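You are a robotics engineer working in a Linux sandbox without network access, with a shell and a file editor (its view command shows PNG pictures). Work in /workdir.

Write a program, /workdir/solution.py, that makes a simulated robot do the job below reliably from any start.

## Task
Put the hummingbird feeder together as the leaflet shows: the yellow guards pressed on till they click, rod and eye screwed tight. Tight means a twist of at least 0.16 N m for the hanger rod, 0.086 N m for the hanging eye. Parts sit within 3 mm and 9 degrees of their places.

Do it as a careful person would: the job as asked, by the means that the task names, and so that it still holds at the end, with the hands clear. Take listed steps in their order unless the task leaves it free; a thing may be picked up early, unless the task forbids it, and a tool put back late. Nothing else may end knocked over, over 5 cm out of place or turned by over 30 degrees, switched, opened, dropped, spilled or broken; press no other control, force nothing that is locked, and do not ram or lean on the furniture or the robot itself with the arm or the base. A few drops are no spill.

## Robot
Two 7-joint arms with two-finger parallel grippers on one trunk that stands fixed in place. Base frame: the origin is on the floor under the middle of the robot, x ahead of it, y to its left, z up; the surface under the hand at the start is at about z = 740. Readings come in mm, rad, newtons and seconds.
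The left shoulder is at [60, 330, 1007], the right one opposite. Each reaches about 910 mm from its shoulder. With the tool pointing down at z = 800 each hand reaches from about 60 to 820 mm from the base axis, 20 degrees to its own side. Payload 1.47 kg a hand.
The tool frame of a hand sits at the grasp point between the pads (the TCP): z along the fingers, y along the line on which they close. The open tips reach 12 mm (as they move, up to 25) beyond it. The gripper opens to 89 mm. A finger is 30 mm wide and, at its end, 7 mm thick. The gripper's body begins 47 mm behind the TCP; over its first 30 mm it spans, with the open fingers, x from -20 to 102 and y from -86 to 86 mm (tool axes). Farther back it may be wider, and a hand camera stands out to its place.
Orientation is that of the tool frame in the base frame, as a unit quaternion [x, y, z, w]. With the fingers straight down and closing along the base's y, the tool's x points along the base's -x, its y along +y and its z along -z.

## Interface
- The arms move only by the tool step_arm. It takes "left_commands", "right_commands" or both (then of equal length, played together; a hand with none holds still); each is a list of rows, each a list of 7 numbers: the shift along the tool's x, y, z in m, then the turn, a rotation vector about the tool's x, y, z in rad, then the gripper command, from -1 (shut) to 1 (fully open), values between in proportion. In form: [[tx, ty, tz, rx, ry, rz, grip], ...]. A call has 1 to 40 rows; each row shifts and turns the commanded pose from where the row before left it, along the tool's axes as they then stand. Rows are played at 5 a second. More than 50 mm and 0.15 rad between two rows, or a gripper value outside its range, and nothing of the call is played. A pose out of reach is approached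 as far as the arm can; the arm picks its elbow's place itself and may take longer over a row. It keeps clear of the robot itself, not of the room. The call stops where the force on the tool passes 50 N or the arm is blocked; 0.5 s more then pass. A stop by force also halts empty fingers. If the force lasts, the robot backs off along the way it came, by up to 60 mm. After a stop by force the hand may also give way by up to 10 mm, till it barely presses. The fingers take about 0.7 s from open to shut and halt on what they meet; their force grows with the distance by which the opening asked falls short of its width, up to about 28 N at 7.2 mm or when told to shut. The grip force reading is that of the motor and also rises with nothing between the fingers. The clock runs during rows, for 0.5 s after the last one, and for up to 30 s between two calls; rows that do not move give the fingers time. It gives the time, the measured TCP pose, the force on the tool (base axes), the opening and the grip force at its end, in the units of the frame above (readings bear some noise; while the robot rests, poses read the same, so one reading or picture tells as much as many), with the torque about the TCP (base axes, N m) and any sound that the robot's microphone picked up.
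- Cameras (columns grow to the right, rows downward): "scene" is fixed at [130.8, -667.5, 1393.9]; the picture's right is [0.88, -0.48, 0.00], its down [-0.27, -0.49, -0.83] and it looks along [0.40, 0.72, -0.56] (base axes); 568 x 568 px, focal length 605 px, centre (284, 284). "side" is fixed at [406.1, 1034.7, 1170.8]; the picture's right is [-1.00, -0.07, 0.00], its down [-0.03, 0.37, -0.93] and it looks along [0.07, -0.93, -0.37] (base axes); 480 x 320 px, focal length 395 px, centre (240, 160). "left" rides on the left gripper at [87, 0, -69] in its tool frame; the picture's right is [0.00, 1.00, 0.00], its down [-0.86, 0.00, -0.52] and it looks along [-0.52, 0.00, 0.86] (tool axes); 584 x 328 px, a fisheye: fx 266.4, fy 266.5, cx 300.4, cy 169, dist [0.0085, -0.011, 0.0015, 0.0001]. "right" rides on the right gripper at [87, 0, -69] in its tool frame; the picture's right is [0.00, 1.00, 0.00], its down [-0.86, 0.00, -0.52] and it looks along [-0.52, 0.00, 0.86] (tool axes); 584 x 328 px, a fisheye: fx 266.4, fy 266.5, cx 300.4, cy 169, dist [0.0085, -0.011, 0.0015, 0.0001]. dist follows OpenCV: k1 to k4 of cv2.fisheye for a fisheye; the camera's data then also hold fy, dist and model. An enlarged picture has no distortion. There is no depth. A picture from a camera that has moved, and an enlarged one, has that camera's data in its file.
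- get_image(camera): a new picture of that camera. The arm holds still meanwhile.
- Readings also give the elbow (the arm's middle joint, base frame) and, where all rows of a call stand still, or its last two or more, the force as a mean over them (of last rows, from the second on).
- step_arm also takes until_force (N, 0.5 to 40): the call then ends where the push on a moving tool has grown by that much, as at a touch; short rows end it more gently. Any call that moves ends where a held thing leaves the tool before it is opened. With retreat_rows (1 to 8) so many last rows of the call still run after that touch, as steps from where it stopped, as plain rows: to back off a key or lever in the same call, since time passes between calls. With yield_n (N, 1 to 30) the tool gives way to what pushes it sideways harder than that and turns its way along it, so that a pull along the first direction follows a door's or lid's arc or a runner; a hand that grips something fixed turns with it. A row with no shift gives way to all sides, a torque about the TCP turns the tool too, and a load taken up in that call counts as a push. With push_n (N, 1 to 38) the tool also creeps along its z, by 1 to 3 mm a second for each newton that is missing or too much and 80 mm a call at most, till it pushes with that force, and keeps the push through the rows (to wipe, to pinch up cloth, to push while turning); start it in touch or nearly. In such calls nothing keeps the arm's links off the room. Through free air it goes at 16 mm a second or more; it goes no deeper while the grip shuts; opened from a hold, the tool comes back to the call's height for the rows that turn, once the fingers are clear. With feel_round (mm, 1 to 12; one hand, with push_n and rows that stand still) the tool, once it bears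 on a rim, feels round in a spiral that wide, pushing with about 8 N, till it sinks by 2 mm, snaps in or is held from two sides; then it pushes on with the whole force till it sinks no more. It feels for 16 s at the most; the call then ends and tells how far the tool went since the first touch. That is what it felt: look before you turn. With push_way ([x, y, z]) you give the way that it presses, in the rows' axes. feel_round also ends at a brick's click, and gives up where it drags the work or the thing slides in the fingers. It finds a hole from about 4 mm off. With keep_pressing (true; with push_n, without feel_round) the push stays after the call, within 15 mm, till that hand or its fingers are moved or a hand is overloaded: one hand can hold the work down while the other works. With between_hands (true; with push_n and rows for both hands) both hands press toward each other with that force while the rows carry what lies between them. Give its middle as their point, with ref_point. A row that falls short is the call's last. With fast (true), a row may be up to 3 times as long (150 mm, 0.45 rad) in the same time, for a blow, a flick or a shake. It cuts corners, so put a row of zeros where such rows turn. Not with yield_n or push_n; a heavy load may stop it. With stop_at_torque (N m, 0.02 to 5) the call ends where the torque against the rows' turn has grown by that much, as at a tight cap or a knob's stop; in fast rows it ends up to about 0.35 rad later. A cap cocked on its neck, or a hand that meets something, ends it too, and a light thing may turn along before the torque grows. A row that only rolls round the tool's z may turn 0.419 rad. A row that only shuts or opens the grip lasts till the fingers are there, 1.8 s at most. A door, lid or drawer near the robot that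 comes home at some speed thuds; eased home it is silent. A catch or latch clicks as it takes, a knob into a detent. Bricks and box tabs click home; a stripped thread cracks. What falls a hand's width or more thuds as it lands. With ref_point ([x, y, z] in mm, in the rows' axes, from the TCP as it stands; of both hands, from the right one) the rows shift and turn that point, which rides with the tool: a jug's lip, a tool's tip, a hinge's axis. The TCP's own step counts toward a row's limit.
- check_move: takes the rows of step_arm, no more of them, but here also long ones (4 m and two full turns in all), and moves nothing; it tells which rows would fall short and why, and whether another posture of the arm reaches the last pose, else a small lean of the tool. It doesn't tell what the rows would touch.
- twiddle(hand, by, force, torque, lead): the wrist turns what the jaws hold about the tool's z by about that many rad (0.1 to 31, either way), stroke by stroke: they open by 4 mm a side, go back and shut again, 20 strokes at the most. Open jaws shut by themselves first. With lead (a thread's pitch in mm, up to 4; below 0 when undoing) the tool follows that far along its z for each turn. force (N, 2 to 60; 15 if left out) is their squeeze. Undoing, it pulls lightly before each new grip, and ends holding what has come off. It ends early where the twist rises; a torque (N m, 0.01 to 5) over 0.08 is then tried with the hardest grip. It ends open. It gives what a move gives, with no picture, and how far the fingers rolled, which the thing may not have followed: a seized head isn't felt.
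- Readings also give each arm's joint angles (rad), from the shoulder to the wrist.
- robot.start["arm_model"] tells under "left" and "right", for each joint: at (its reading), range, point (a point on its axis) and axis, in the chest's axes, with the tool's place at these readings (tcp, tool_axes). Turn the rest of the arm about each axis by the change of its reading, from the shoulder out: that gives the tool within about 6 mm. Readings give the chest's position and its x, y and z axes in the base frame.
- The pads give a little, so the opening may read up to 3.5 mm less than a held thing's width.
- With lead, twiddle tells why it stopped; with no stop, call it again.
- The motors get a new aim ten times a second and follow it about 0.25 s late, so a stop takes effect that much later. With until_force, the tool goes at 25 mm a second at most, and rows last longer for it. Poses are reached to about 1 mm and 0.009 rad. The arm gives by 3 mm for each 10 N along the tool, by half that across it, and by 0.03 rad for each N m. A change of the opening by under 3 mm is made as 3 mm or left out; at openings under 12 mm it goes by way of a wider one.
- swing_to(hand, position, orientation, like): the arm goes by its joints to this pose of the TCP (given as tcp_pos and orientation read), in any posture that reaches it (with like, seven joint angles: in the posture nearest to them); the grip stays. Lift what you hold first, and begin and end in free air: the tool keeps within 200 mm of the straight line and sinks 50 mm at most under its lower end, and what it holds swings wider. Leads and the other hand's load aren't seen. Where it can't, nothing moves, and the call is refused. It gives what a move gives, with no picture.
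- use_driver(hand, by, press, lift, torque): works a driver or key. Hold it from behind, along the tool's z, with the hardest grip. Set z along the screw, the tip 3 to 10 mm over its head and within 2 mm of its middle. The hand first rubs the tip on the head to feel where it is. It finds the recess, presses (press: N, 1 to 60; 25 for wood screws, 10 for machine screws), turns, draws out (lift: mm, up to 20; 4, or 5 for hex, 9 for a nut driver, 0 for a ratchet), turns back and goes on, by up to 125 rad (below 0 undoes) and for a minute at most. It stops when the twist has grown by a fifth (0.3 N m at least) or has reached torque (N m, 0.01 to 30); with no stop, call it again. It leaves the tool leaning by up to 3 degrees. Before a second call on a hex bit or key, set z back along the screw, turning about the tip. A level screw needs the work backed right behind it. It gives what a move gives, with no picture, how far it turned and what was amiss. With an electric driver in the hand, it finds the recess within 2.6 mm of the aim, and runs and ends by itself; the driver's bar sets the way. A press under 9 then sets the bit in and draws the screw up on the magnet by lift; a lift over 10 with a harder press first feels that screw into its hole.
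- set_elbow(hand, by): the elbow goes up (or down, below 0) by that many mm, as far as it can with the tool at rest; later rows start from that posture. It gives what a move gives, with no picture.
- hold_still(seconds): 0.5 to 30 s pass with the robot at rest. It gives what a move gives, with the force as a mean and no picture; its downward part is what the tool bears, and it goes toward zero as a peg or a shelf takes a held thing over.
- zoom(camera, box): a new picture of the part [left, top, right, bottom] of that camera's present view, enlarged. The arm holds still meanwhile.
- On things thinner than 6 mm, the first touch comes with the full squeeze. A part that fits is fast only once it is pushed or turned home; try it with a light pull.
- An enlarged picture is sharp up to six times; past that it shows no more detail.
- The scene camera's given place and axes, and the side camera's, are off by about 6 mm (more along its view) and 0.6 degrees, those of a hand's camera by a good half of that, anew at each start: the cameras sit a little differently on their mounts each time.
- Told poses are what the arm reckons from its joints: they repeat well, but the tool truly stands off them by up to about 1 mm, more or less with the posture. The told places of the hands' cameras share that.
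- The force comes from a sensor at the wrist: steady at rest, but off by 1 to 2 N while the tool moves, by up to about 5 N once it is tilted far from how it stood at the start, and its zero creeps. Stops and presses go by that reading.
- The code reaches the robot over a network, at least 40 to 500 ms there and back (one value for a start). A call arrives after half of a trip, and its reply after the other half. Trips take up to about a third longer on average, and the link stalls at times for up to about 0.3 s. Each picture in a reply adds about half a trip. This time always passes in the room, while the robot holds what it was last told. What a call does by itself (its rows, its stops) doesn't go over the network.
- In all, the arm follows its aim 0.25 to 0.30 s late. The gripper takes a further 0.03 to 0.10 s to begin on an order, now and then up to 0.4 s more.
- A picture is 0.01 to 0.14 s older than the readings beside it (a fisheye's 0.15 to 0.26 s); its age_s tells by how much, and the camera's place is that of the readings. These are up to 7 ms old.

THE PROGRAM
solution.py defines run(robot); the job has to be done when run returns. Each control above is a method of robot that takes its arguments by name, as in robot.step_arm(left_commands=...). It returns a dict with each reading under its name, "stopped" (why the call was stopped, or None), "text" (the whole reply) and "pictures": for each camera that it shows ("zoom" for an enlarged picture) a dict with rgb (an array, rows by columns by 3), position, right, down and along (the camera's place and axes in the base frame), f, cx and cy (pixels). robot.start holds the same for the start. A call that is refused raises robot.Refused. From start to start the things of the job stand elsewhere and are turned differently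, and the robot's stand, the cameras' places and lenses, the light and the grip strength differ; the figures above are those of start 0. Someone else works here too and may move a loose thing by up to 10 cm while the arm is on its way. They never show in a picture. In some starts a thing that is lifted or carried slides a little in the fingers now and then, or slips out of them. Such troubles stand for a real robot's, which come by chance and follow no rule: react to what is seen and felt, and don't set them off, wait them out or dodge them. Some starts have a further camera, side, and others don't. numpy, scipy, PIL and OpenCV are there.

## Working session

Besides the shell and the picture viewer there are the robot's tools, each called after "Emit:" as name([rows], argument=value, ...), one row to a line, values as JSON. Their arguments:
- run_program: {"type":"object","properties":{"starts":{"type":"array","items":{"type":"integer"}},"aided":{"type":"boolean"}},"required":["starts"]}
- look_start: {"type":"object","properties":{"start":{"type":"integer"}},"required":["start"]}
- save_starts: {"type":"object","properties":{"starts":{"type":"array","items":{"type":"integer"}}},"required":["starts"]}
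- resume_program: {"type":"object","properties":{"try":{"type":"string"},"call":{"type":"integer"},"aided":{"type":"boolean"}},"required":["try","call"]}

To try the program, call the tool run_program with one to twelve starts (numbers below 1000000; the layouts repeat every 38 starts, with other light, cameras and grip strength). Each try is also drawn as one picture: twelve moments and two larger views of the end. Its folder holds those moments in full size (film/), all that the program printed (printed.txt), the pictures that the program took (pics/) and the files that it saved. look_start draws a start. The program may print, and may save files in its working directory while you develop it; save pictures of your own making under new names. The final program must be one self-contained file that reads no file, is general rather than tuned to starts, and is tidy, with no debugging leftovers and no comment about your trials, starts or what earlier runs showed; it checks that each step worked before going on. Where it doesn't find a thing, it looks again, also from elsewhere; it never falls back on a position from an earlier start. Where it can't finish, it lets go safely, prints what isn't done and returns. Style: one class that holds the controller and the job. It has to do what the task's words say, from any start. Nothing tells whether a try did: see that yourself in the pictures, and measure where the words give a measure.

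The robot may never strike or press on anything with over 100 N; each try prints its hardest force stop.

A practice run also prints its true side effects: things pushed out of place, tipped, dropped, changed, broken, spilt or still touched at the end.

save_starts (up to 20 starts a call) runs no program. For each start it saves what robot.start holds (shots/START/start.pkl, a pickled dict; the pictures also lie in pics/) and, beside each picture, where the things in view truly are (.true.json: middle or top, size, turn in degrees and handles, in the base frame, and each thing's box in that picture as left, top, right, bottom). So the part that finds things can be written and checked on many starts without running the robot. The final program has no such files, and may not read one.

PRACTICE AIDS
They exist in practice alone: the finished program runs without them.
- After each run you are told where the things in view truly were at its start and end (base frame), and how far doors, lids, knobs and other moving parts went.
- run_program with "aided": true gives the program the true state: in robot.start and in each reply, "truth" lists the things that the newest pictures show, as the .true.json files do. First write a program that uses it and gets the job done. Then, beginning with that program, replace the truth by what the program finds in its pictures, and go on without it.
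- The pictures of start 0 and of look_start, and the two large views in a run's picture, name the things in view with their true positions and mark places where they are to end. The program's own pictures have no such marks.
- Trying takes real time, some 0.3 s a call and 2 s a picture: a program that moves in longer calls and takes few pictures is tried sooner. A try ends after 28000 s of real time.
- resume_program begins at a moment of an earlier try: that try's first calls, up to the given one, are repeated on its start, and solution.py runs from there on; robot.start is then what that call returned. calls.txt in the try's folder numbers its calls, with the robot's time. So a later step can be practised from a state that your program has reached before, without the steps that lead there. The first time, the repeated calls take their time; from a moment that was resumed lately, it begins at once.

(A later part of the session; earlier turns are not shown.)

```bash
cd /workdir && sed -n 1,470p src/50_job.py
```

```text
# ---------------------------------------------------------------- the job

TABLE_HEIGHT = 740.0
HOVER = 70.0                # height above a grip from which the hand looks at it
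MARGIN = 12.0               # gap kept on the way
LEAFLET_SLOPE = 0.36        # the leaflet leans back from the mat's far edge by this much for each mm of height
ATTEMPTS = 7
SIDE = {'left': 1, 'right': -1}
OTHER = {'left': 'right', 'right': 'left'}
PITCHES = (0, 15, -15, 30, -30, 42, 54)
STATIONS = ((560, 230), (470, 110), (680, 150), (470, 400), (660, 420))      # camera places on a hand's side
COVER_TOP = RIM + PLATE
ROD_FOOT = RIM + HUB_TOP

# Where each kind of part belongs within the feeder, and the height of the peg's top that it goes over.
SEATS = {
    'cover': ([frame(UP * RIM)], STUD_TOP),
    'flower': ([T @ frame([PORT_RADIUS, 0, COVER_TOP], T[:3, :3].T) for T in QUARTERS], RIM + PORT_TOP),
    'guard': ([T @ frame([PORT_RADIUS, 0, COVER_TOP + FLOWER_TOP]) for T in QUARTERS], RIM + PORT_TOP),
    'perch': ([T @ frame([POST_RADIUS, 0, COVER_TOP]) for T in QUARTERS], RIM + POST_TOP),
    'rod': ([frame(UP * ROD_FOOT)], STUD_TOP),
    'moat': ([frame(UP * (ROD_FOOT + COLLAR_TOP))], ROD_FOOT + ROD_TOP),
    'eye': ([frame(UP * (ROD_FOOT + COLLAR_TOP + MOAT_TOP))], ROD_FOOT + ROD_TOP),
}
# The screwed parts: the twist that is tight (N m), the thread's pitch, the strokes (width and height of
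# the grip, degrees in all and in each row), and the grip for the last twist (handle, pitch).
THREADS = {
    'rod': Record(tight=0.16, lead=1.3, width=17.8, tips=COLLAR_TOP - 10, sweep=270, rate=23, handle=1, pitch=-30),
    'eye': Record(tight=0.086, lead=1.0, width=3.4, tips=26, sweep=180, rate=5, handle=0, pitch=0),
}


class Setback(Exception):
    """A step didn't go as planned and has to be begun afresh."""


class FeederJob:
    """Drives the robot and builds the feeder. Heights are reckoned from the top of the mat."""

    def __init__(self, robot):
        self.robot, self.last = robot, robot.start
        self.floor = dict.fromkeys(HANDS, TABLE_HEIGHT + MAT_THICKNESS)
        self.mount = dict.fromkeys(HANDS, np.eye(4))
        self.opening = dict.fromkeys(HANDS, FULLY_OPEN)
        self.held = dict.fromkeys(HANDS)
        self.aim, self.shoulder, self.wide, self.lens, self.mat_colour = {}, {}, {}, {}, {}
        for hand in HANDS:
            self.aim[hand] = self.pose(hand)
            self.shoulder[hand] = (np.array(robot.start['chest position']) - UP * self.floor[hand]
                                   + robot.start['arm_model'][hand]['point'][0])
            self.wide[hand] = make_view(robot.start['pictures'][hand], self.floor[hand], np.eye(4))
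            self.lens[hand] = np.linalg.inv(self.pose(hand)) @ self.wide[hand].told
        self.mat = None         # the mat's middle, axes and half sizes
        self.site = None        # where the feeder is to be built
        self.feeder = None      # the frame of the basin on its site, turned as the cover is
        self.parts = []         # those at rest; seat is a mounted part's frame within the feeder
        self.strays = []        # places of patches of colour that weren't recognised
        self.heard = ''
        self.setbacks = 0
        self.chance = np.random.default_rng(0)

    # ------------------------------------------------------------ moving

    def pose(self, hand):
        return frame(np.array(self.last[f'{hand}_tcp_pos']) - UP * self.floor[hand],
                     Rotation.from_quat(self.last[f'{hand}_orientation']).as_matrix())

    def width(self, hand):
        return self.last[f'{hand}_gripper_width']

    def force(self, hand):
        return np.array(self.last.get(f'{hand}_mean force', self.last[f'{hand}_contact_force']), float)

    def facing(self, hand, place):
        return bearing(place[:2] - self.shoulder[hand][:2])

    def roll(self, hand, T):
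        return wrap(tool_yaw(T) - self.facing(hand, T[:3, 3]))

    def between(self, hand, start, goal, pace):
        """Poses, one to a row, that lead straight from start to goal without passing the wrist's stop."""
        first, last = (np.array([*T[:3, 3], *tool_swing(T), self.facing(hand, T[:3, 3]) + self.roll(hand, T)])
                       for T in (start, goal))
        change = last - first
        count = max(np.linalg.norm(change[:3]) / pace,
                    (np.linalg.norm(change[3:6]) + np.radians(abs(change[6]))) / 0.145)
        return [frame(p[:3], Rotation.from_rotvec(p[3:6]).as_matrix() @ tool_axes(p[6]))
                for p in np.linspace(first, last, max(1, int(np.ceil(count))) + 1)[1:]]

    def follow(self, hand, poses, **stops):
        """Takes the tool through poses, a row each, and tells whether one of the stops cut that short."""
        for first in range(0, len(poses), 40):
            rows = []
            for T in poses[first:first + 40]:
                step = np.linalg.inv(self.aim[hand]) @ T
                rows.append(np.round([*step[:3, 3] / 1000, *Rotation.from_matrix(step[:3, :3]).as_rotvec(),
                                      2 * self.opening[hand] / FULLY_OPEN - 1], 7).tolist())
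                self.aim[hand] = T
            self.last = self.robot.step_arm(**{f'{hand}_commands': rows}, **stops)
            self.heard += self.last['text']
            if self.last['stopped'] or 'push_n' in stops:
                self.aim[hand] = self.pose(hand)
            if self.held[hand] and self.width(hand) < max(1.0, self.held[hand].width - 6):
                lost, self.held[hand] = self.held[hand], None
                raise Setback(f'the {lost.kind} slipped out of the fingers')
            if self.last['stopped'] and not stops:
                raise Setback(self.last['stopped'])
            if self.last['stopped']:
                return True
        return False

    def move(self, hand, *goals, pace=45.0, rest=1):
        """Moves the tool through free air, straight from goal to goal."""
        for _ in range(2):
            poses = [self.aim[hand]]
            for goal in goals:
                poses += self.between(hand, poses[-1], goal, pace) + [goal]
            self.follow(hand, poses[1:] + poses[-1:] * (rest - 1))
            miss = np.linalg.inv(self.aim[hand]) @ self.pose(hand)
            distance, angle = np.linalg.norm(miss[:3, 3]), Rotation.from_matrix(miss[:3, :3]).magnitude()
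            if distance < (1.5 if rest > 1 else 5.0) and angle < (0.012 if rest > 1 else 0.04):
                return
            self.follow(hand, poses[-1:] * 3)
            self.aim[hand], goals, rest = self.pose(hand), goals[-1:], 3
        if distance > 3.0 or angle > 0.03:
            raise Setback(f'the {hand} hand fell short of its goal')

    def settle(self, hand, goal):
        """Brings the tool to a nearby pose as exactly as the joints allow."""
        self.move(hand, goal, pace=10.0, rest=2)
        for _ in range(2):
            miss = goal[:3, 3] - self.pose(hand)[:3, 3]
            if np.hypot(*miss[:2]) > 0.35:
                self.follow(hand, [shifted(self.aim[hand], 0.7 * miss)] * 2)

    def lower(self, hand, depth, pace, force=4.0):
        """Lowers the tool by depth or until it touches, and tells whether it did touch."""
        start = self.aim[hand]
        touched = self.follow(hand, self.between(hand, start, raised(start, -depth), pace), until_force=force)
        self.aim[hand] = raised(start, self.aim[hand][2, 3] - start[2, 3])
        return touched

    def rise(self, hand, height, pace=25.0, rest=1):
        self.move(hand, raised(self.aim[hand], height), pace=pace, rest=rest)

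    def set_jaws(self, hand, opening):
        if opening != self.opening[hand]:
            self.opening[hand] = opening
            self.follow(hand, [self.aim[hand]])

    def bulk(self, hand, T):
        """The columns that the hand and its load take up in this pose."""
        movers, load = hand_columns(T, max(self.opening[hand], self.width(hand))), self.held[hand]
        return np.vstack([movers, columns(load.kind, T @ np.linalg.inv(load.hold))]) if load else movers

    def standing(self, without=None):
        """The columns of everything at rest."""
        return np.vstack([np.zeros((0, 5))] + [columns(part.kind, part.T) for part in self.parts if part is not without]
                         + [[[*place[:2], 0, 20, 12]] for place in self.strays])

    def leaflet_gap(self, movers):
        depth = (movers[:, :2] - self.mat.middle) @ self.mat.axes[:, 0] + movers[:, 4]
        return (self.mat.half[0] + 8 + LEAFLET_SLOPE * movers[:, 2] - depth).min()

    def lifted(self, hand, T, standing=None):
        """The pose, raised as far as it takes to keep the hand and its load clear of everything."""
        movers = self.bulk(hand, T)
        sideways, above = gaps(movers, self.standing() if standing is None else standing)
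        return raised(T, MARGIN - min(above[sideways < MARGIN].min(initial=MARGIN), movers[:, 2].min()))

    def travel(self, hand, goal, rest=1):
        """Takes the hand to a pose, over whatever is in the way but no higher than it must."""
        corners = [self.aim[hand], goal]
        if self.mat is not None and apart(corners[0][:3, 3], goal[:3, 3]) > 25:
            for index, T in enumerate(corners[:]):
                sweep = self.leaflet_gap(np.array([[*T[:2, 3], T[2, 3] + 40, 0, 115]]))
                if sweep < 0:
                    corners.insert(-1 if index else 1, shifted(T, np.append(sweep * self.mat.axes[:, 0], 0)))
        standing = self.standing()
        path = [T for a, b in zip(corners, corners[1:]) for T in self.between(hand, a, b, 12.0)]
        heights = [(T[2, 3], self.lifted(hand, T, standing)[2, 3]) for T in path]
        level = max([needed for height, needed in heights if needed > height + 1], default=None)
        if level is not None:
            corners = [corners[0]] + [raised(T, max(0, level - T[2, 3])) for T in corners] + [goal]
        self.move(hand, *[b for a, b in zip(corners, corners[1:]) if not np.allclose(a, b)] or [goal], rest=rest)

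    def park(self, hand):
        place = np.array([380.0, 440 * SIDE[hand], 250])
        if np.linalg.norm(self.aim[hand][:3, 3] - place) > 10:
            self.travel(hand, frame(place, tool_axes(0)))

    def unwind(self, hand):
        """Rolls the wrist to the middle of its range."""
        model = self.robot.start['arm_model'][hand]
        angle = np.degrees(self.last[f'{hand}_joint angles'][6]) * np.sign(model['axis'][6][2])
        start = self.aim[hand]
        self.follow(hand, [swung(start, start[:3, 3], -part) for part in np.linspace(0, angle, 10)])

    # ------------------------------------------------------------ looking

    def view_of(self, hand, picture):
        view, load = make_view(picture, self.floor[hand], self.mount[hand]), self.held[hand]
        view.screens = placed(finger_solids(self.width(hand)), self.pose(hand))
        view.load = placed(KINDS[load.kind].solids, self.carried(hand)) if load else []
        return view

    def picture(self, hand):
        return self.view_of(hand, self.robot.get_image(camera=hand)['pictures'][hand])

    def zoom(self, hand, point, radius):
        wide, camera = self.wide[hand], self.pose(hand) @ self.lens[hand] @ self.mount[hand]
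        half = wide.f * np.arctan(radius / np.linalg.norm(point - camera[:3, 3]))
        box = np.clip(project(wide, point, camera) + [[-half], [half]], 0, wide.rgb.shape[1::-1])
        if np.ptp(box, axis=0).min() < half:
            raise Setback('a thing is out of view')
        return self.view_of(hand, self.robot.zoom(camera=hand, box=box.ravel().tolist())['pictures']['zoom'])

    def carried(self, hand):
        return self.pose(hand) @ np.linalg.inv(self.held[hand].hold)

    def loose(self, kind=None):
        return [part for part in self.parts if part.seat is None and kind in (None, part.kind)]

    def mounted(self, kind=None):
        return [part for part in self.parts if part.seat is not None and kind in (None, part.kind)]

    def forget(self, part):
        self.parts = [other for other in self.parts if other is not part]

    def inside_mat(self, places):
        """How far places lie inside the mat's edge."""
        return (self.mat.half - np.abs((places[..., :2] - self.mat.middle) @ self.mat.axes)).min(axis=-1)

    def ground(self, place, radius):
        """The height on which a thing at this place rests, and whether it can lie level there."""
        if self.mounted('cover') and apart(place, self.feeder[:3, 3]) < 88:
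            return COVER_TOP, False
        depth = self.inside_mat(place)
        return (0.0 if depth > 0 else -MAT_THICKNESS), depth > 0.6 * radius + 5 or depth < -radius - 5

    def measure_mat(self, views):
        points = []
        for hand, view in views.items():
            self.mat_colour[hand] = mat_colour(view)
            if self.mat_colour[hand] is None:
                raise Setback('the mat is not in view')
            mask = colour_masks(view, self.mat_colour[hand])['mat'] & (sight(view, all_pixels(view))[..., 2] < -0.5)
            mask = cv2.morphologyEx(mask.astype(np.uint8), cv2.MORPH_OPEN, np.ones((5, 5), np.uint8))
            _, labels, stats, _ = cv2.connectedComponentsWithStats(mask)
            points.append(on_level(view, all_pixels(view)[labels == 1 + stats[1:, 4].argmax()], 0)[:, :2])
        points = np.vstack(points)
        axes = turn('z', wrap(cv2.minAreaRect(points.astype(np.float32))[2], 90))[:2, :2]
        low, high = np.percentile(points @ axes, [0.05, 99.95], axis=0)
        self.mat = Record(middle=axes @ (low + high) / 2, axes=axes, half=(high - low) / 2)

    def look_from(self, hand, place):
        """Sets the hand's camera high over a place, looking straight down."""
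        self.park(OTHER[hand])
        axes = tool_axes(0, 31)
        self.travel(hand, frame([*place[:2], 335] - axes @ self.lens[hand][:3, 3], axes), rest=3)

    def examine(self, hand, kinds, place):
        """Takes a close look at a place and notes the part, of one of these kinds, that lies there."""
        size = max(KINDS[kind].size for kind in kinds)
        view = self.zoom(hand, place, size + 20 if size > 90 else 50)
        view.screens += self.feeder_solids(place, 80)
        ground, level = self.ground(place, 30 if 'perch' in kinds else min(size, 25))
        kind, T, quality = identify(view, colour_masks(view, self.mat_colour[hand]), kinds,
                                    unit(place - view.T[:3, 3]), ground, level)
        if quality < 0.3:
            return None
        part = Record(kind=kind, T=T, seat=None, level=level or (lean(T) < 2 and abs(T[2, 3]) < 1))
        for other in self.loose(kind):
            if apart(middle(other), middle(part)) < 0.5 * KINDS[kind].size + 5:
                self.forget(other)
        self.parts.append(part)
        if len(self.loose(kind) + self.mounted(kind)) > KINDS[kind].count:
            self.forget(self.loose(kind)[0])
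        return part

    def scan(self, hand):
        """Brings the list of loose parts up to date with a wide picture."""
        view = self.picture(hand)
        masks, pixels = colour_masks(view, self.mat_colour[hand]), all_pixels(view)
        drop, places = -sight(view, pixels)[..., 2], on_level(view, pixels, 6)
        areas = ((view.T[2, 3] - 6) / view.f) ** 2 / np.maximum(drop, 0.1) ** 3
        local = np.abs((places[..., :2] - self.mat.middle) @ self.mat.axes)
        clear = (drop > 0.6) & in_picture(view, pixels, 12) & ~paint(view, [skin(s) for s in view.screens], 3)
        searched = clear & np.all(local < self.mat.half + (-4, 70), axis=-1)
        taken = {id(part): surroundings(view, part, 5) for part in self.parts}
        for part in self.loose():
            drawn = outline(view, part.kind, part.T)
            shown = drawn & clear & ~np.any([drawn & False] + [m for key, m in taken.items() if key != id(part)], 0)
            if shown.sum() > 0.7 * drawn.sum() > 20 and masks[KINDS[part.kind].colour][shown].mean() < 0.25:
                self.forget(part)
        known = np.any([clear & False] + [taken[id(part)] for part in self.parts], axis=0)
        self.strays = [place for place in self.strays if not sample(clear.astype(np.uint8), project(view, place))[0]]
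        for colour in ('red', 'white', 'black', 'yellow'):
            mask = (masks[colour] & searched).astype(np.uint8)
            mask = cv2.morphologyEx(mask, cv2.MORPH_CLOSE if colour == 'black' else cv2.MORPH_OPEN, np.ones((3, 3)))
            count, labels = cv2.connectedComponents(mask)
            for label in range(1, count):
                patch = (labels == label) & ~known
                area = areas[patch].sum()
                if area < (350 if colour == 'white' else 90):
                    continue
                place = on_level(view, np.average(pixels[patch], axis=0, weights=areas[patch]), 6)
                kinds = [kind for kind in kinds_for(colour, area) if len(self.mounted(kind)) < KINDS[kind].count]
                part = kinds and self.examine(hand, kinds, place)
                if part:
                    known |= surroundings(view, part, 5)
                elif self.inside_mat(place) > 0:
                    self.strays.append(place)

    def missing(self):
        return [kind for kind, model in KINDS.items() if len(self.loose(kind) + self.mounted(kind)) < model.count]

    def survey(self):
        """Looks the table over, from more and more places until every part is accounted for."""
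        for index, (x, y) in enumerate(STATIONS):
            for hand in sorted(HANDS, key=lambda hand: -self.aim[hand][0, 3]):
                if index == 0 or self.missing():
                    self.set_jaws(hand, 0.0 if index % 2 else FULLY_OPEN)
                    self.look_from(hand, (x, y * SIDE[hand]))
                    self.scan(hand)

    def locate(self, view, part, span):
        """Where a part that lies near its noted place truly is."""
        turns = (0,) if part.kind not in ('cover', 'flower', 'perch', 'eye') and lean(part.T) < 45 else range(-12, 13, 4)
        frames = [swung(part.T, middle(part), angle) for angle in turns]
        view.screens += self.feeder_solids(middle(part), 70, lambda other: other is not part)
        T, share = refine(view, KINDS[part.kind].solids, frames, span, freedom(part.T, part.level))
        if share < 0.4:
            self.forget(part)
            raise Setback(f'the {part.kind} is not where it was')
        return T

    def feeder_solids(self, point, radius, wanted=lambda part: True):
        """Those solids of the mounted parts that come within radius of a point."""
        return [solid for part in self.mounted() if wanted(part)
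                for solid, points in zip(placed(KINDS[part.kind].solids, part.T), KINDS[part.kind].skins)
                if np.linalg.norm(carry(part.T, points) - point, axis=1).min() < radius]

    def set_feeder(self, T):
        self.feeder = T
        for part in self.mounted():
            part.T = T @ part.seat

    def locate_feeder(self, hand, point, radius, span=6, turns=(-4, 0, 4)):
        """Refits the feeder's frame in a close picture of a point of it."""
        def firm(part):
            return part.kind not in ('flower', 'perch', 'eye')
        view = self.zoom(hand, point, radius)
        view.screens += view.load + self.feeder_solids(point, 2 * radius, lambda part: not firm(part))
        solids = placed(self.feeder_solids(point, 1.3 * radius, firm), np.linalg.inv(self.feeder))
        frames = [swung(self.feeder, point, angle) for angle in (turns if self.mounted('cover') else (0,))]
        T, share = refine(view, solids, frames, span, (2, 2, 1e-3, 1e-5, 1e-5, 0.05))
        if share < 0.35:
            raise Setback('the feeder is not where it was')
        self.set_feeder(T)

    def locate_load(self, hand):
        """Refits how the held part sits in the fingers."""
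        load, T = self.held[hand], self.carried(hand)
        model = KINDS[load.kind]
        view = self.zoom(hand, carry(T, UP * min(model.middle[2], 25)), min(model.size + 10, 60))
        T, share = refine(view, model.solids, [T], 7, (2, 1, 0.2, 0.008, 0.04, 0.03), self.pose(hand)[:3, :3])
        if share < 0.35:
            raise Setback(f'the {load.kind} sits badly in the fingers')
        load.hold = np.linalg.inv(T) @ self.pose(hand)

    # ------------------------------------------------------------ getting ready

    def touch_mat(self, hand):
        """Feels for the height of the mat."""
        place = self.free_spots(hand, self.shoulder[hand] + 450 * heading(-15 * SIDE[hand]), 25)[0][1]
        self.park(OTHER[hand])
        self.set_jaws(hand, 0.0)
        above = frame(place + UP * (tip_reach(0) + 12), tool_axes(self.facing(hand, place)))
        self.travel(hand, raised(above, 30))
        self.move(hand, above, pace=15.0)
        if not self.lower(hand, 30, 1.5, force=3.0):
            raise Setback('the mat was not felt')
        error = self.pose(hand)[2, 3] - tip_reach(0)
        if abs(error) > 8:
            self.rise(hand, HOVER)
            raise Setback('something lies on the mat where it was felt for')
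        self.floor[hand] += error
        self.aim[hand] = raised(self.aim[hand], -error)
        self.rise(hand, HOVER)

    def calibrate(self, hand):
        """Finds how the camera truly sits on the hand, by looking at one part from several sides."""
        def awkwardness(part):
            distance = apart(middle(part), self.shoulder[hand])
            return (abs(distance - 470) + max(0, -SIDE[hand] * middle(part)[1]) + 60 * self.jitter()
                    + 150 * (part.kind == 'guard'))
        part = min((part for part in self.loose() if part.level and lean(part.T) < 1
                    and part.kind in ('flower', 'guard', 'perch', 'moat')), key=awkwardness, default=None)
        if part is None:
            raise Setback('there is no part to check the camera on')
        model, place = KINDS[part.kind], middle(part)
        self.park(OTHER[hand])
        self.set_jaws(hand, FULLY_OPEN)
        views, marks = [], []
        for roll, height, aside in ((-120, 60, 0), (-60, 80, -75), (0, 190, 0), (60, 80, 75), (120, 60, 0)):
            axes = tool_axes(self.facing(hand, place) + roll)
            self.travel(hand, self.lifted(hand, frame(place + UP * height + aside * axes[:, 1], axes)), rest=3)
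            views.append(self.zoom(hand, place, model.size + 22))
            marks.append(project(views[-1], carry(self.locate(views[-1], part, 15), model.middle)))

        def misses(x):
            mount = nudge(np.eye(4), x[:6])
            return np.concatenate([(project(view, place + [*x[6:], 0], view.told @ mount) - mark) / view.f
                                   * np.linalg.norm(view.told[:3, 3] - place) for view, mark in zip(views, marks)]
                                  + [x[:3] / 30, x[3:6] / 0.06])

        def scene(x, view):
            return model.solids, nudge(part.T, [*x[6:8], 0, 0, 0, x[8]]), view.told @ nudge(np.eye(4), x[:6])

        x, share = edge_fit(views, scene, [*least_squares(misses, np.zeros(8)).x, 0],
                            (3, 3, 3, 0.01, 0.01, 0.01, 2, 2, 0.1), spans=(1.0, 0.8, 0.6, 0.4), gap=0.7)
        if share < 0.4 or np.abs(misses(x[:8])).max() > 2:
            raise Setback(f'the pictures of the {hand} camera do not agree')
        self.mount[hand] = nudge(np.eye(4), x[:6])

    def look_round(self):
        views = {}
        for hand in HANDS:
            self.look_from(hand, (STATIONS[0][0], STATIONS[0][1] * SIDE[hand]))
            views[hand] = self.picture(hand)
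        self.measure_mat(views)
        self.parts = []
        self.survey()

    # ------------------------------------------------------------ planning

    def jitter(self):
        """A random cost that grows with the setbacks, so that a failed plan isn't simply repeated."""
        return self.chance.random() * min(self.setbacks, 3)

    def strain(self, hand, T):
        """How near a pose is to the ends of the arm's ranges; infinite beyond them."""
        wrist = T[:3, 3] - TOOL_LENGTH * T[:3, 2] - self.shoulder[hand]
        along = wrist @ T[:3, 2]
        stretch = np.hypot(along, np.linalg.norm(wrist - along * T[:3, 2]) - WRIST_OFFSET)
        roll, across = self.roll(hand, T), -SIDE[hand] * T[1, 3]
        if stretch > ARM_REACH or abs(roll) > ROLL_RANGE or across > 220:
            return np.inf
        return (roll / ROLL_RANGE) ** 4 + max(0, across + 50) / 100 + max(0, stretch - 600) / 30

    def pose_cost(self, hand, T, opening, standing):
        """How awkward it is to come down into a pose; infinite where that can't be done."""
        strain = max(self.strain(hand, T), self.strain(hand, raised(T, HOVER)))
        if strain == np.inf:
            return strain
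        movers = hand_columns(T, opening)
        gap = min(clearance(movers, standing), self.leaflet_gap(movers) + 4)
        return strain + 12 / min(gap, 20) if gap > 1.5 and movers[:, 2].min() > -MAT_THICKNESS else np.inf

    def plan(self, part, choices, ends, hands=HANDS, standing=None):
        """The best hand and grip to take a part to one of ends(hand, grip): (cost, tool pose, seat) triples."""
        standing = self.standing(part) if standing is None else standing
        starts = [(grip.cost + self.jitter() + self.pose_cost(hand, part.T @ grip.hold, jaw_opening(grip.width), standing),
                   hand, grip) for grip in choices for hand in hands]
        plans = []
        for cost, hand, grip in sorted((start for start in starts if start[0] < np.inf), key=lambda start: start[0]):
            best = Record(cost=min([plan.cost for plan in plans], default=np.inf), end=None)
            for extra, end, seat in ends(hand, grip):
                if cost + extra < best.cost:
```

```bash
cd /workdir && sed -n 470,940p src/50_job.py
```

```text
                if cost + extra < best.cost:
                    total = cost + extra + self.pose_cost(hand, end, jaw_opening(grip.width), standing)
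                    if total < best.cost:
                        best = Record(cost=total, hand=hand, part=part, grip=grip, end=end, seat=seat)
            if best.end is not None or plans:
                plans.append(best if best.end is not None else plans[-1])
            if len(plans) > 60:
                break
        return plans[-1] if plans else None

    def grips_on(self, part, pitches):
        return grips(part, self.ground(middle(part), 0)[0] if part.seat is None else part.T[2, 3], pitches)

    def mat_grid(self, step):
        ticks = [np.arange(-half, half, step) for half in self.mat.half]
        places = self.mat.middle + np.array(list(itertools.product(*ticks))) @ self.mat.axes.T
        return np.column_stack([places, np.zeros(len(places))])

    def free_spots(self, hand, near, radius, without=None):
        """The best places on the mat, as (cost, place), for a hand to set down a thing of this radius."""
        places, standing = self.mat_grid(30), self.standing(without)
        if self.site is not None:
            standing = np.vstack([standing, [*self.site[:2], 0, 0, 115]])
        gap = (np.linalg.norm(places[:, None, :2] - standing[:, :2], axis=2) - standing[:, 4]).min(axis=1, initial=200)
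        gap = np.minimum(gap, self.inside_mat(places) + 5) - radius
        reach = np.linalg.norm(places[:, :2] - self.shoulder[hand][:2], axis=1)
        costs = (100 / np.clip(gap, 1, 60) + np.linalg.norm(places - near * [1, 1, 0], axis=1) / 300
                 + np.maximum(0, np.abs(reach - 480) - 110) / 30 + np.maximum(0, -SIDE[hand] * places[:, 1]) / 100)
        spots = [(costs[i] + self.jitter(), places[i]) for i in np.argsort(costs)[:8] if gap[i] > 5]
        if not spots:
            raise Setback('there is no free place on the mat')
        return sorted(spots, key=lambda spot: spot[0])

    def plan_shift(self, part, choices, hands=HANDS, target=None):
        """A plan to set a part down in a handy place (or on target), upright or else nearer to that."""
        model = KINDS[part.kind]
        radius = np.linalg.norm(model.points[:, :2] - model.middle[:2], axis=1).max()
        spots = {hand: [(0, target)] if target is not None else self.free_spots(hand, middle(part), radius + 8, part)
                 for hand in hands}

        def ends(hand, grip):
            for (cost, place), roll in itertools.product(spots[hand], range(-135, 136, 45)):
                yield cost, frame(place, turn('z', self.facing(hand, place) + roll)) @ grip.landing, None

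        for wanted, play in ((0, model.rights), (90, 7), (180, 20)):
            plan = self.plan(part, list(landings(part.kind, choices, wanted, play)), ends, hands)
            if plan or lean(part.T) < wanted + 45:
                return plan
        return None

    def plan_mount(self, part):
        """A plan to take a part straight to one of its open seats."""
        if not part.level or lean(part.T) > 2:
            return None
        taken = [other.seat[:3, 3] for other in self.mounted(part.kind)]
        seats = [seat for seat in SEATS[part.kind][0] if all(apart(seat[:3, 3], place) > 1 for place in taken)]
        step = {'cover': 90, 'flower': 60, 'perch': 360}.get(part.kind, 30)
        seats = [seat @ frame(axes=turn('z', angle)) for seat in seats for angle in range(0, 360, step)]

        def ends(hand, grip):
            for seat in seats:
                end = self.feeder @ seat @ grip.hold
                yield (abs(self.roll(hand, end) - 110) / 40 if part.kind in THREADS else 0), end, seat

        choices = [grip for grip in self.grips_on(part, [0]) if grip.handle == 0]
        return self.plan(part, choices, ends)

    # ------------------------------------------------------------ handling

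    def reach_round(self, plan):
        """Looks at a part from above, and comes down with the open jaws around it."""
        hand, part, grip = plan.hand, plan.part, plan.grip
        model = KINDS[part.kind]
        self.set_jaws(hand, jaw_opening(grip.width))
        self.travel(hand, raised(part.T @ grip.hold, HOVER), rest=3)
        if part.seat is None:
            self.scan(hand)
            if not any(other is part for other in self.parts):
                raise Setback(f'the {part.kind} has been moved')
        if part.seat is None or part.kind == 'perch':
            part.T = self.locate(self.zoom(hand, middle(part), min(model.size + 16, 75)), part, 10)
        else:
            self.locate_feeder(hand, carry(part.T, UP * 10), 60)
        pose = part.T @ grip.hold
        tips = self.bulk(hand, pose)[:, 2].min()
        depth = np.clip(carry(part.T, model.points)[:, 2].max() - tips + 6, 10, 40)
        self.move(hand, raised(pose, max(depth, HOVER - 15)), raised(pose, depth), pace=25.0)
        if self.lower(hand, depth, 5.0, force=5.0):
            if self.pose(hand)[2, 3] > pose[2, 3] + (2 if part.level else 6):
                raise Setback(f'the fingers met something on the way to the {part.kind}')
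            self.rise(hand, 1.0)

    def close_on(self, hand, part, width):
        self.set_jaws(hand, 0.0)
        if not -3.5 < self.width(hand) - width < 3 or self.width(hand) < 1:
            raise Setback(f'the fingers did not close on the {part.kind}')

    def pick(self, plan):
        hand, part = plan.hand, plan.part
        self.park(OTHER[hand])
        self.reach_round(plan)
        self.close_on(hand, part, plan.grip.width)
        hold = np.linalg.inv(part.T) @ self.pose(hand)
        hold[:3, 3] += hold[:3, 1] * -(hold[:3, 1] @ (hold[:3, 3] - plan.grip.hold[:3, 3]))
        self.held[hand] = Record(kind=part.kind, hold=hold, width=plan.grip.width)
        self.forget(part)
        self.rise(hand, 20, pace=10.0)

    def release(self, hand, width):
        self.held[hand] = None
        self.set_jaws(hand, jaw_opening(width))

    def set_down(self, plan):
        """Sets the held part down where planned, and looks how it came to rest."""
        hand, kind = plan.hand, plan.part.kind
        self.travel(hand, raised(plan.end, 15))
        self.lower(hand, 15, 4.0)
        place = carry(self.carried(hand), KINDS[kind].middle)
        self.release(hand, plan.grip.width)
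        self.rise(hand, HOVER + KINDS[kind].size, rest=3)
        part = self.examine(hand, [kind], np.array([*place[:2], min(place[2], 10) if kind != 'basin' else RIM]))
        if part is None:
            raise Setback(f'the {kind} is not where it was set down')
        return part

    def shift(self, part, target=None):
        plan = self.plan_shift(part, self.grips_on(part, PITCHES), target=target)
        if plan is None:
            self.make_room(part)
            return part
        self.pick(plan)
        return self.set_down(plan)

    def make_room(self, part):
        """Takes away the nearest neighbour of a part that can't be got at."""
        for other in sorted(self.loose(), key=lambda other: apart(middle(other), middle(part)))[1:4]:
            if other.kind not in ('basin', 'cover') and apart(middle(other), middle(part)) < 150:
                plan = self.plan_shift(other, self.grips_on(other, PITCHES))
                if plan:
                    self.pick(plan)
                    self.set_down(plan)
                    return
        raise Setback(f'the {part.kind} cannot be reached')

    def find(self, kind):
        if not self.loose(kind):
            self.survey()
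        if not self.loose(kind):
            raise Setback(f'no loose {kind} is to be seen')
        return min(self.loose(kind), key=lambda part: -middle(part)[1] * (1 if kind == 'guard' else -1)
                   + 200 * self.jitter())

    def put_on(self, hand, seat):
        """Lowers the held part over its peg, as far as it goes by itself."""
        kind = self.held[hand].kind
        entry = SEATS[kind][1] - seat[2, 3]
        depth = 4.0 if kind in THREADS else entry - (1.5 if kind == 'guard' else 0)
        radius = max(KINDS[kind].beads[0, 4], PAD_HALF)
        for attempt in range(3):
            goal = self.feeder @ seat @ self.held[hand].hold
            aside = -radius * goal[:3, 0] if radius < 40 else goal[:3, 1] * (radius + 40) * np.sign(goal[1, 1] * SIDE[hand])
            self.travel(hand, self.lifted(hand, shifted(raised(goal, entry + 14), aside)), rest=3)
            self.locate_load(hand)
            self.locate_feeder(hand, carry(self.feeder @ seat, UP * (entry - 8)), max(radius, 50))
            goal = self.feeder @ seat @ self.held[hand].hold
            self.move(hand, raised(goal, max(entry + 8, self.aim[hand][2, 3] - goal[2, 3])), pace=25.0)
            self.settle(hand, raised(goal, entry + 2))
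            self.lower(hand, depth + 4, 2.0)
            sunk = goal[2, 3] + entry - self.pose(hand)[2, 3]
            if sunk < depth - 2 and attempt:
                self.follow(hand, [self.aim[hand]] * 3, push_n=8, feel_round=3)
                sunk = goal[2, 3] + entry - self.pose(hand)[2, 3]
            if sunk >= depth - 2:
                return
            self.rise(hand, max(sunk, 0) + 10, pace=8.0)
        raise Setback(f'the {kind} does not go over its peg')

    def bring(self, kind):
        """Takes a loose part of this kind to its seat, and gives it with the hand that still holds it."""
        part = self.find(kind)
        for _ in range(5):
            plan = self.plan_mount(part)
            if plan:
                self.pick(plan)
                self.put_on(plan.hand, plan.seat)
                part = Record(kind=kind, T=self.feeder @ plan.seat, seat=plan.seat, level=True, fast=False)
                self.parts.append(part)
                self.held[plan.hand] = None
                return plan.hand, part, plan.grip
            part = self.shift(part)
        raise Setback(f'the {kind} cannot be taken to its seat')

    def check_seat(self, hand, part):
        """Looks whether a part sits where it belongs; one that doesn't counts as loose again."""
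        self.locate_feeder(hand, carry(part.T, UP * 5), 60)
        view = self.zoom(hand, middle(part), min(KINDS[part.kind].size + 16, 75))
        T = self.locate(view, part, 8)
        if apart(T[:3, 3], part.T[:3, 3]) > 2.2:
            self.forget(part)
            raise Setback(f'the {part.kind} does not sit in its place')

    # ------------------------------------------------------------ the steps

    def place_basin(self):
        """Clears a site that both hands reach, and sets the basin on it."""
        def crowding(places, part):
            room = {'cover': 92, 'flower': 104, 'guard': 104}.get(part.kind, 124)
            standing = columns(part.kind, part.T)
            return (np.linalg.norm(places[:, None, :2] - standing[:, :2], axis=2) - standing[:, 4]).min(axis=1) < room

        basin = self.find('basin')
        places = np.vstack([basin.T[:3, 3] * [1, 1, 0], self.mat_grid(10)])
        reach = np.max([np.linalg.norm(places[:, :2] - self.shoulder[hand][:2], axis=1) for hand in HANDS], axis=0)
        distance = np.linalg.norm(places - places[0], axis=1)
        costs = (distance / 300 + (distance > 0) + np.abs(places[:, 1]) / 150 + np.maximum(0, reach - 590) / 30
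                 + sum(crowding(places, part) * (4 if part.kind == 'cover' else 1.5)
                       for part in self.loose() if part is not basin))
        fit = (reach < 615) & (self.inside_mat(places) > 75) & (np.abs(places[:, 1]) < 110) & (places[:, 0] > 420)
        self.site = places[np.where(fit, costs, costs + 1000 + reach).argmin()]
        for _ in range(8):
            blockers = [part for part in self.loose() if part.kind != 'basin' and crowding(self.site[None], part)[0]]
            if blockers:
                self.shift(blockers[0])
            elif apart(self.find('basin').T[:3, 3], self.site) > 8:
                self.shift(self.find('basin'), self.site)
            else:
                basin = self.find('basin')
                basin.seat = np.eye(4)
                self.set_feeder(frame(basin.T[:3, 3] * [1, 1, 0], turn('z', 45)))
                return
        raise Setback('the basin is not on its site')

    def add(self, kind, count):
        """Sees to it that so many parts of this kind sit on the feeder."""
        while len(self.mounted(kind)) < count:
            self.heard = ''
            hand, part, grip = self.bring(kind)
            self.release(hand, grip.width)
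            self.rise(hand, HOVER, rest=3)
            self.check_seat(hand, part)
            part.fast = kind != 'guard' or 'snap' in self.heard
        for part in self.mounted(kind):
            if not part.fast:
                self.click(part)

    def reach_for(self, hands, poses, opening, standing):
        """The hand and the pose, of those given, that are the least awkward."""
        cost, hand, pose = min(((self.pose_cost(hand, T, opening, standing) + self.jitter(), hand, T)
                                for hand in hands for T in poses), key=lambda choice: choice[0])
        if cost == np.inf:
            raise Setback('there is no room for the hand')
        return hand, pose

    def press(self, hand, force, until=None):
        """Builds up a downward push in small steps, giving way sideways, until a sound is heard."""
        zero, self.heard = self.force(hand), ''
        for _ in range(16):
            push = self.force(hand) - zero
            if push[2] > force - 1.5 or (until and until in self.heard):
                return
            step = np.array([*np.clip(0.2 * push[:2], -1, 1), -np.clip((force - push[2]) / 2, 1, 3)])
            self.follow(hand, [shifted(self.aim[hand], step / 2)] + [shifted(self.aim[hand], step)] * 3)

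    def click(self, guard):
        """Presses a guard home with the shut fingertips."""
        top = carry(guard.T, UP * (GUARD_TOP + 1.5 + tip_reach(0)))
        hand, pose = self.reach_for(HANDS, [frame(top, tool_axes(yaw)) for yaw in range(0, 360, 15)], 0,
                                    self.standing(guard))
        self.park(OTHER[hand])
        self.set_jaws(hand, 0.0)
        self.travel(hand, raised(pose, 14))
        self.move(hand, raised(pose, 3), pace=8.0, rest=3)
        self.press(hand, 39, until='snap')
        guard.fast = 'snap' in self.heard
        self.move(hand, raised(pose, 3), raised(pose, 30), pace=12.0)
        if not guard.fast:
            raise Setback('a guard did not click')

    def stroke(self, hand, part, sweep):
        """Presses on the gripped part and turns it clockwise; tells whether it came to its seat."""
        thread, start = THREADS[part.kind], raised(self.aim[hand], -3.0)
        self.follow(hand, [raised(start, 1.5), start])
        angles = np.linspace(0, sweep, int(np.ceil(sweep / thread.rate)) + 1)[1:]
        seated = self.follow(hand, [raised(swung(start, start[:3, 3], -angle), -thread.lead * angle / 360)
                                    for angle in angles], stop_at_torque=thread.tight / 2)
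        part.seat = part.seat @ frame(axes=turn('z', tool_yaw(self.pose(hand)) - tool_yaw(start)))
        self.set_feeder(self.feeder)
        if not seated:
            self.follow(hand, [raised(self.aim[hand], 2.5)])
        self.set_jaws(hand, 38.0)
        return seated

    def screw_down(self, part):
        """Turns a part down its thread, stroke by stroke, until the twist rises."""
        thread = THREADS[part.kind]
        hand = min(HANDS, key=lambda hand: apart(self.aim[hand][:3, 3], part.T[:3, 3]))
        self.park(OTHER[hand])
        self.set_jaws(hand, 38.0)
        for _ in range(16):
            facing = self.facing(hand, part.T[:3, 3])
            roll = 135 if part.kind == 'rod' else 45 + wrap(bearing(part.T[:, 0]) - facing - 45, 180)
            pose = frame(carry(part.T, UP * (thread.tips + tip_reach(thread.width))), tool_axes(facing + roll))
            if apart(self.aim[hand][:3, 3], pose[:3, 3]) > 10:
                self.travel(hand, raised(pose, HOVER))
            start, back = self.aim[hand], roll - self.roll(hand, self.aim[hand])
            self.follow(hand, [swung(start, start[:3, 3], angle) for angle in np.linspace(0, back, 14)[1:]])
            self.move(hand, pose, pace=15.0, rest=3)
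            self.locate_feeder(hand, carry(part.T, UP * (20 if part.kind == 'rod' else -10)), 60)
            self.settle(hand, frame([*part.T[:2, 3], pose[2, 3]], pose[:3, :3]))
            self.close_on(hand, part, thread.width)
            if self.stroke(hand, part, min(thread.sweep, roll + 135)):
                self.rise(hand, HOVER)
                return hand
        raise Setback(f'the {part.kind} does not come to its seat')

    def hold_feeder(self, hand):
        """Presses on the cover between two flowers, with the hand leaning out of the other's way."""
        poses = []
        for yaw in bearing(self.feeder[:, 0]) + np.arange(45, 360, 90):
            if abs(wrap(yaw - 90 * SIDE[hand])) < 60:
                corner, axes = self.feeder[:3, 3] + 54 * heading(yaw) + UP * (COVER_TOP + 2), tool_axes(yaw, -30)
                poses.append(frame(corner - axes @ [PAD_HALF, 0, tip_reach(0)], axes))
        _, pose = self.reach_for([hand], poses, 0, self.standing())
        self.set_jaws(hand, 0.0)
        self.travel(hand, raised(pose, HOVER))
        self.move(hand, raised(pose, 3), pace=15.0, rest=3)
        self.press(hand, 15)
        return pose

    def tighten(self, hand, part):
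        """Twists a seated part tight, a little at a time, while the other hand holds the feeder."""
        thread, holder = THREADS[part.kind], OTHER[hand]
        self.park(hand)
        rest = self.hold_feeder(holder)
        standing = np.vstack([self.standing(part), hand_columns(rest, 0)])
        choices = [grip for grip in self.grips_on(part, [thread.pitch]) if grip.handle == thread.handle
                   and abs(wrap(tool_yaw(part.T @ grip.hold) - 90 * SIDE[hand] - 10)) < (50 if thread.pitch else 100)]
        plan = self.plan(part, choices, lambda _, grip: [(0, swung(part.T @ grip.hold, part.T[:3, 3], -25), None)],
                         [hand], standing)
        if plan is None:
            raise Setback(f'there is no room to tighten the {part.kind}')
        self.reach_round(plan)
        self.follow(hand, [self.aim[hand]] * 3)
        force, moment = self.force(hand), np.array(self.last[f'{hand}_moment'])
        self.close_on(hand, part, plan.grip.width)
        twists = [0.0]
        while len(twists) < 40 and min(twists[-2:]) < 1.5 * thread.tight:
            step = 0 if twists[-1] >= 1.5 * thread.tight else 1.5
            self.follow(hand, [swung(self.aim[hand], part.T[:3, 3], -step)] * 4)
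            arm = (self.pose(hand)[:3, 3] - part.T[:3, 3]) / 1000
            twists.append((self.last[f'{hand}_moment'] - moment + np.cross(arm, self.force(hand) - force))[2])
        part.fast = sorted(twists)[-2] > 1.2 * thread.tight
        self.set_jaws(hand, 38.0)
        self.rise(hand, HOVER + 40)
        self.move(holder, raised(rest, 3), raised(rest, HOVER), pace=15.0)
        self.park(holder)
        if not part.fast:
            raise Setback(f'the {part.kind} did not get tight')

    def screw_on(self, kind):
        if not self.mounted(kind):
            hand, part, _ = self.bring(kind)
            part.seat = np.linalg.inv(self.feeder) @ frame(part.T[:3, 3], tool_axes(tool_yaw(self.pose(hand))) @ UPSET)
            self.stroke(hand, part, min(THREADS[kind].sweep, self.roll(hand, self.aim[hand]) + 135))
        part = self.mounted(kind)[0]
        self.tighten(self.screw_down(part), part)

    def inspect(self):
        """Looks at every part on the feeder once more, and turns back a perch that has crept round."""
        for perch in self.mounted('perch'):
            plan = self.plan(perch, [grip for grip in self.grips_on(perch, [0]) if grip.handle == 0],
                             lambda _, grip: [(0, perch.T @ grip.hold, None)])
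            if plan is None:
                continue
            hand = plan.hand
            self.park(OTHER[hand])
            self.set_jaws(hand, jaw_opening(plan.grip.width))
            for _ in range(3):
                self.travel(hand, raised(perch.T @ plan.grip.hold, HOVER), rest=3)
                self.locate_feeder(hand, carry(perch.T, [-25, 0, 5]), 70, turns=range(-8, 9, 4))
                T = self.locate(self.zoom(hand, middle(perch), 45), perch, 5)
                if abs(wrap(bearing(T[:, 0]) - bearing(perch.T[:, 0]))) < 5:
                    break
                self.reach_round(plan)
                self.close_on(hand, perch, plan.grip.width)
                self.move(hand, self.feeder @ perch.seat @ plan.grip.hold)
                self.release(hand, plan.grip.width)
                self.set_feeder(self.feeder)

    # ------------------------------------------------------------ the whole

    def let_go(self):
        """Frees both hands: what they hold is set down on the mat."""
        for hand in HANDS:
            load = self.held[hand]
            if not load:
                self.set_jaws(hand, min(FULLY_OPEN, self.width(hand) + 12) if self.width(hand) > 1 else 0.0)
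            if self.mat is not None and self.aim[hand][2, 3] < 245:
                self.rise(hand, 40, pace=10.0)
        for hand in HANDS:
            load = self.held[hand]
            if load:
                part = Record(kind=load.kind, T=self.carried(hand))
                grip = Record(hold=load.hold, width=load.width, cost=0)
                plan = self.plan_shift(part, [grip], [hand])
                self.set_down(plan)

    def recover(self):
        self.let_go()
        if self.feeder is not None:
            hand = 'left' if self.feeder[1, 3] > 0 else 'right'
            self.set_jaws(hand, FULLY_OPEN)
            self.look_from(hand, self.feeder[:3, 3] + [-70, 60 * SIDE[hand], 0])
            self.locate_feeder(hand, carry(self.feeder, UP * RIM), 200, span=110, turns=range(-42, 43, 6))
        if self.mat is not None:
            self.survey()

    def persist(self, step, *details):
        """Does a step, and after a setback puts things in order and tries again."""
        for self.setbacks in range(ATTEMPTS):
            try:
                if self.setbacks:
                    self.recover()
                return step(*details)
            except (Setback, self.robot.Refused) as setback:
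                print(f'Setback: {setback}.')
        raise Setback('too many setbacks')

    def steps(self):
        yield 'looking round', self.look_round
        for hand in HANDS:
            yield f'feeling for the mat with the {hand} hand', self.touch_mat, hand
            yield f'checking the {hand} camera', self.calibrate, hand
        yield 'looking round again', self.look_round
        yield 'the basin', self.place_basin
        for kind in ('cover', 'flower', 'guard', 'perch', 'rod', 'moat', 'eye'):
            for count in range(1, KINDS[kind].count + 1):
                name = f'{kind} {count}' if KINDS[kind].count > 1 else f'the {kind}'
                yield (name, self.screw_on, kind) if kind in THREADS else (name, self.add, kind, count)
        yield 'the last check', self.inspect

    def run(self):
        to_do = list(self.steps())
        try:
            for hand in HANDS:
                self.unwind(hand)
            while to_do:
                self.persist(*to_do[0][1:])
                to_do.pop(0)
        except Setback:
            print('Not done: ' + ', '.join(step[0] for step in to_do) + '.')
        else:
            print('The feeder is put together.')
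        try:
            self.let_go()
            for hand in HANDS:
                self.park(hand)
        except (Setback, self.robot.Refused) as setback:
            print(f'The hands could not be cleared: {setback}.')


def run(robot):
    FeederJob(robot).run()
```

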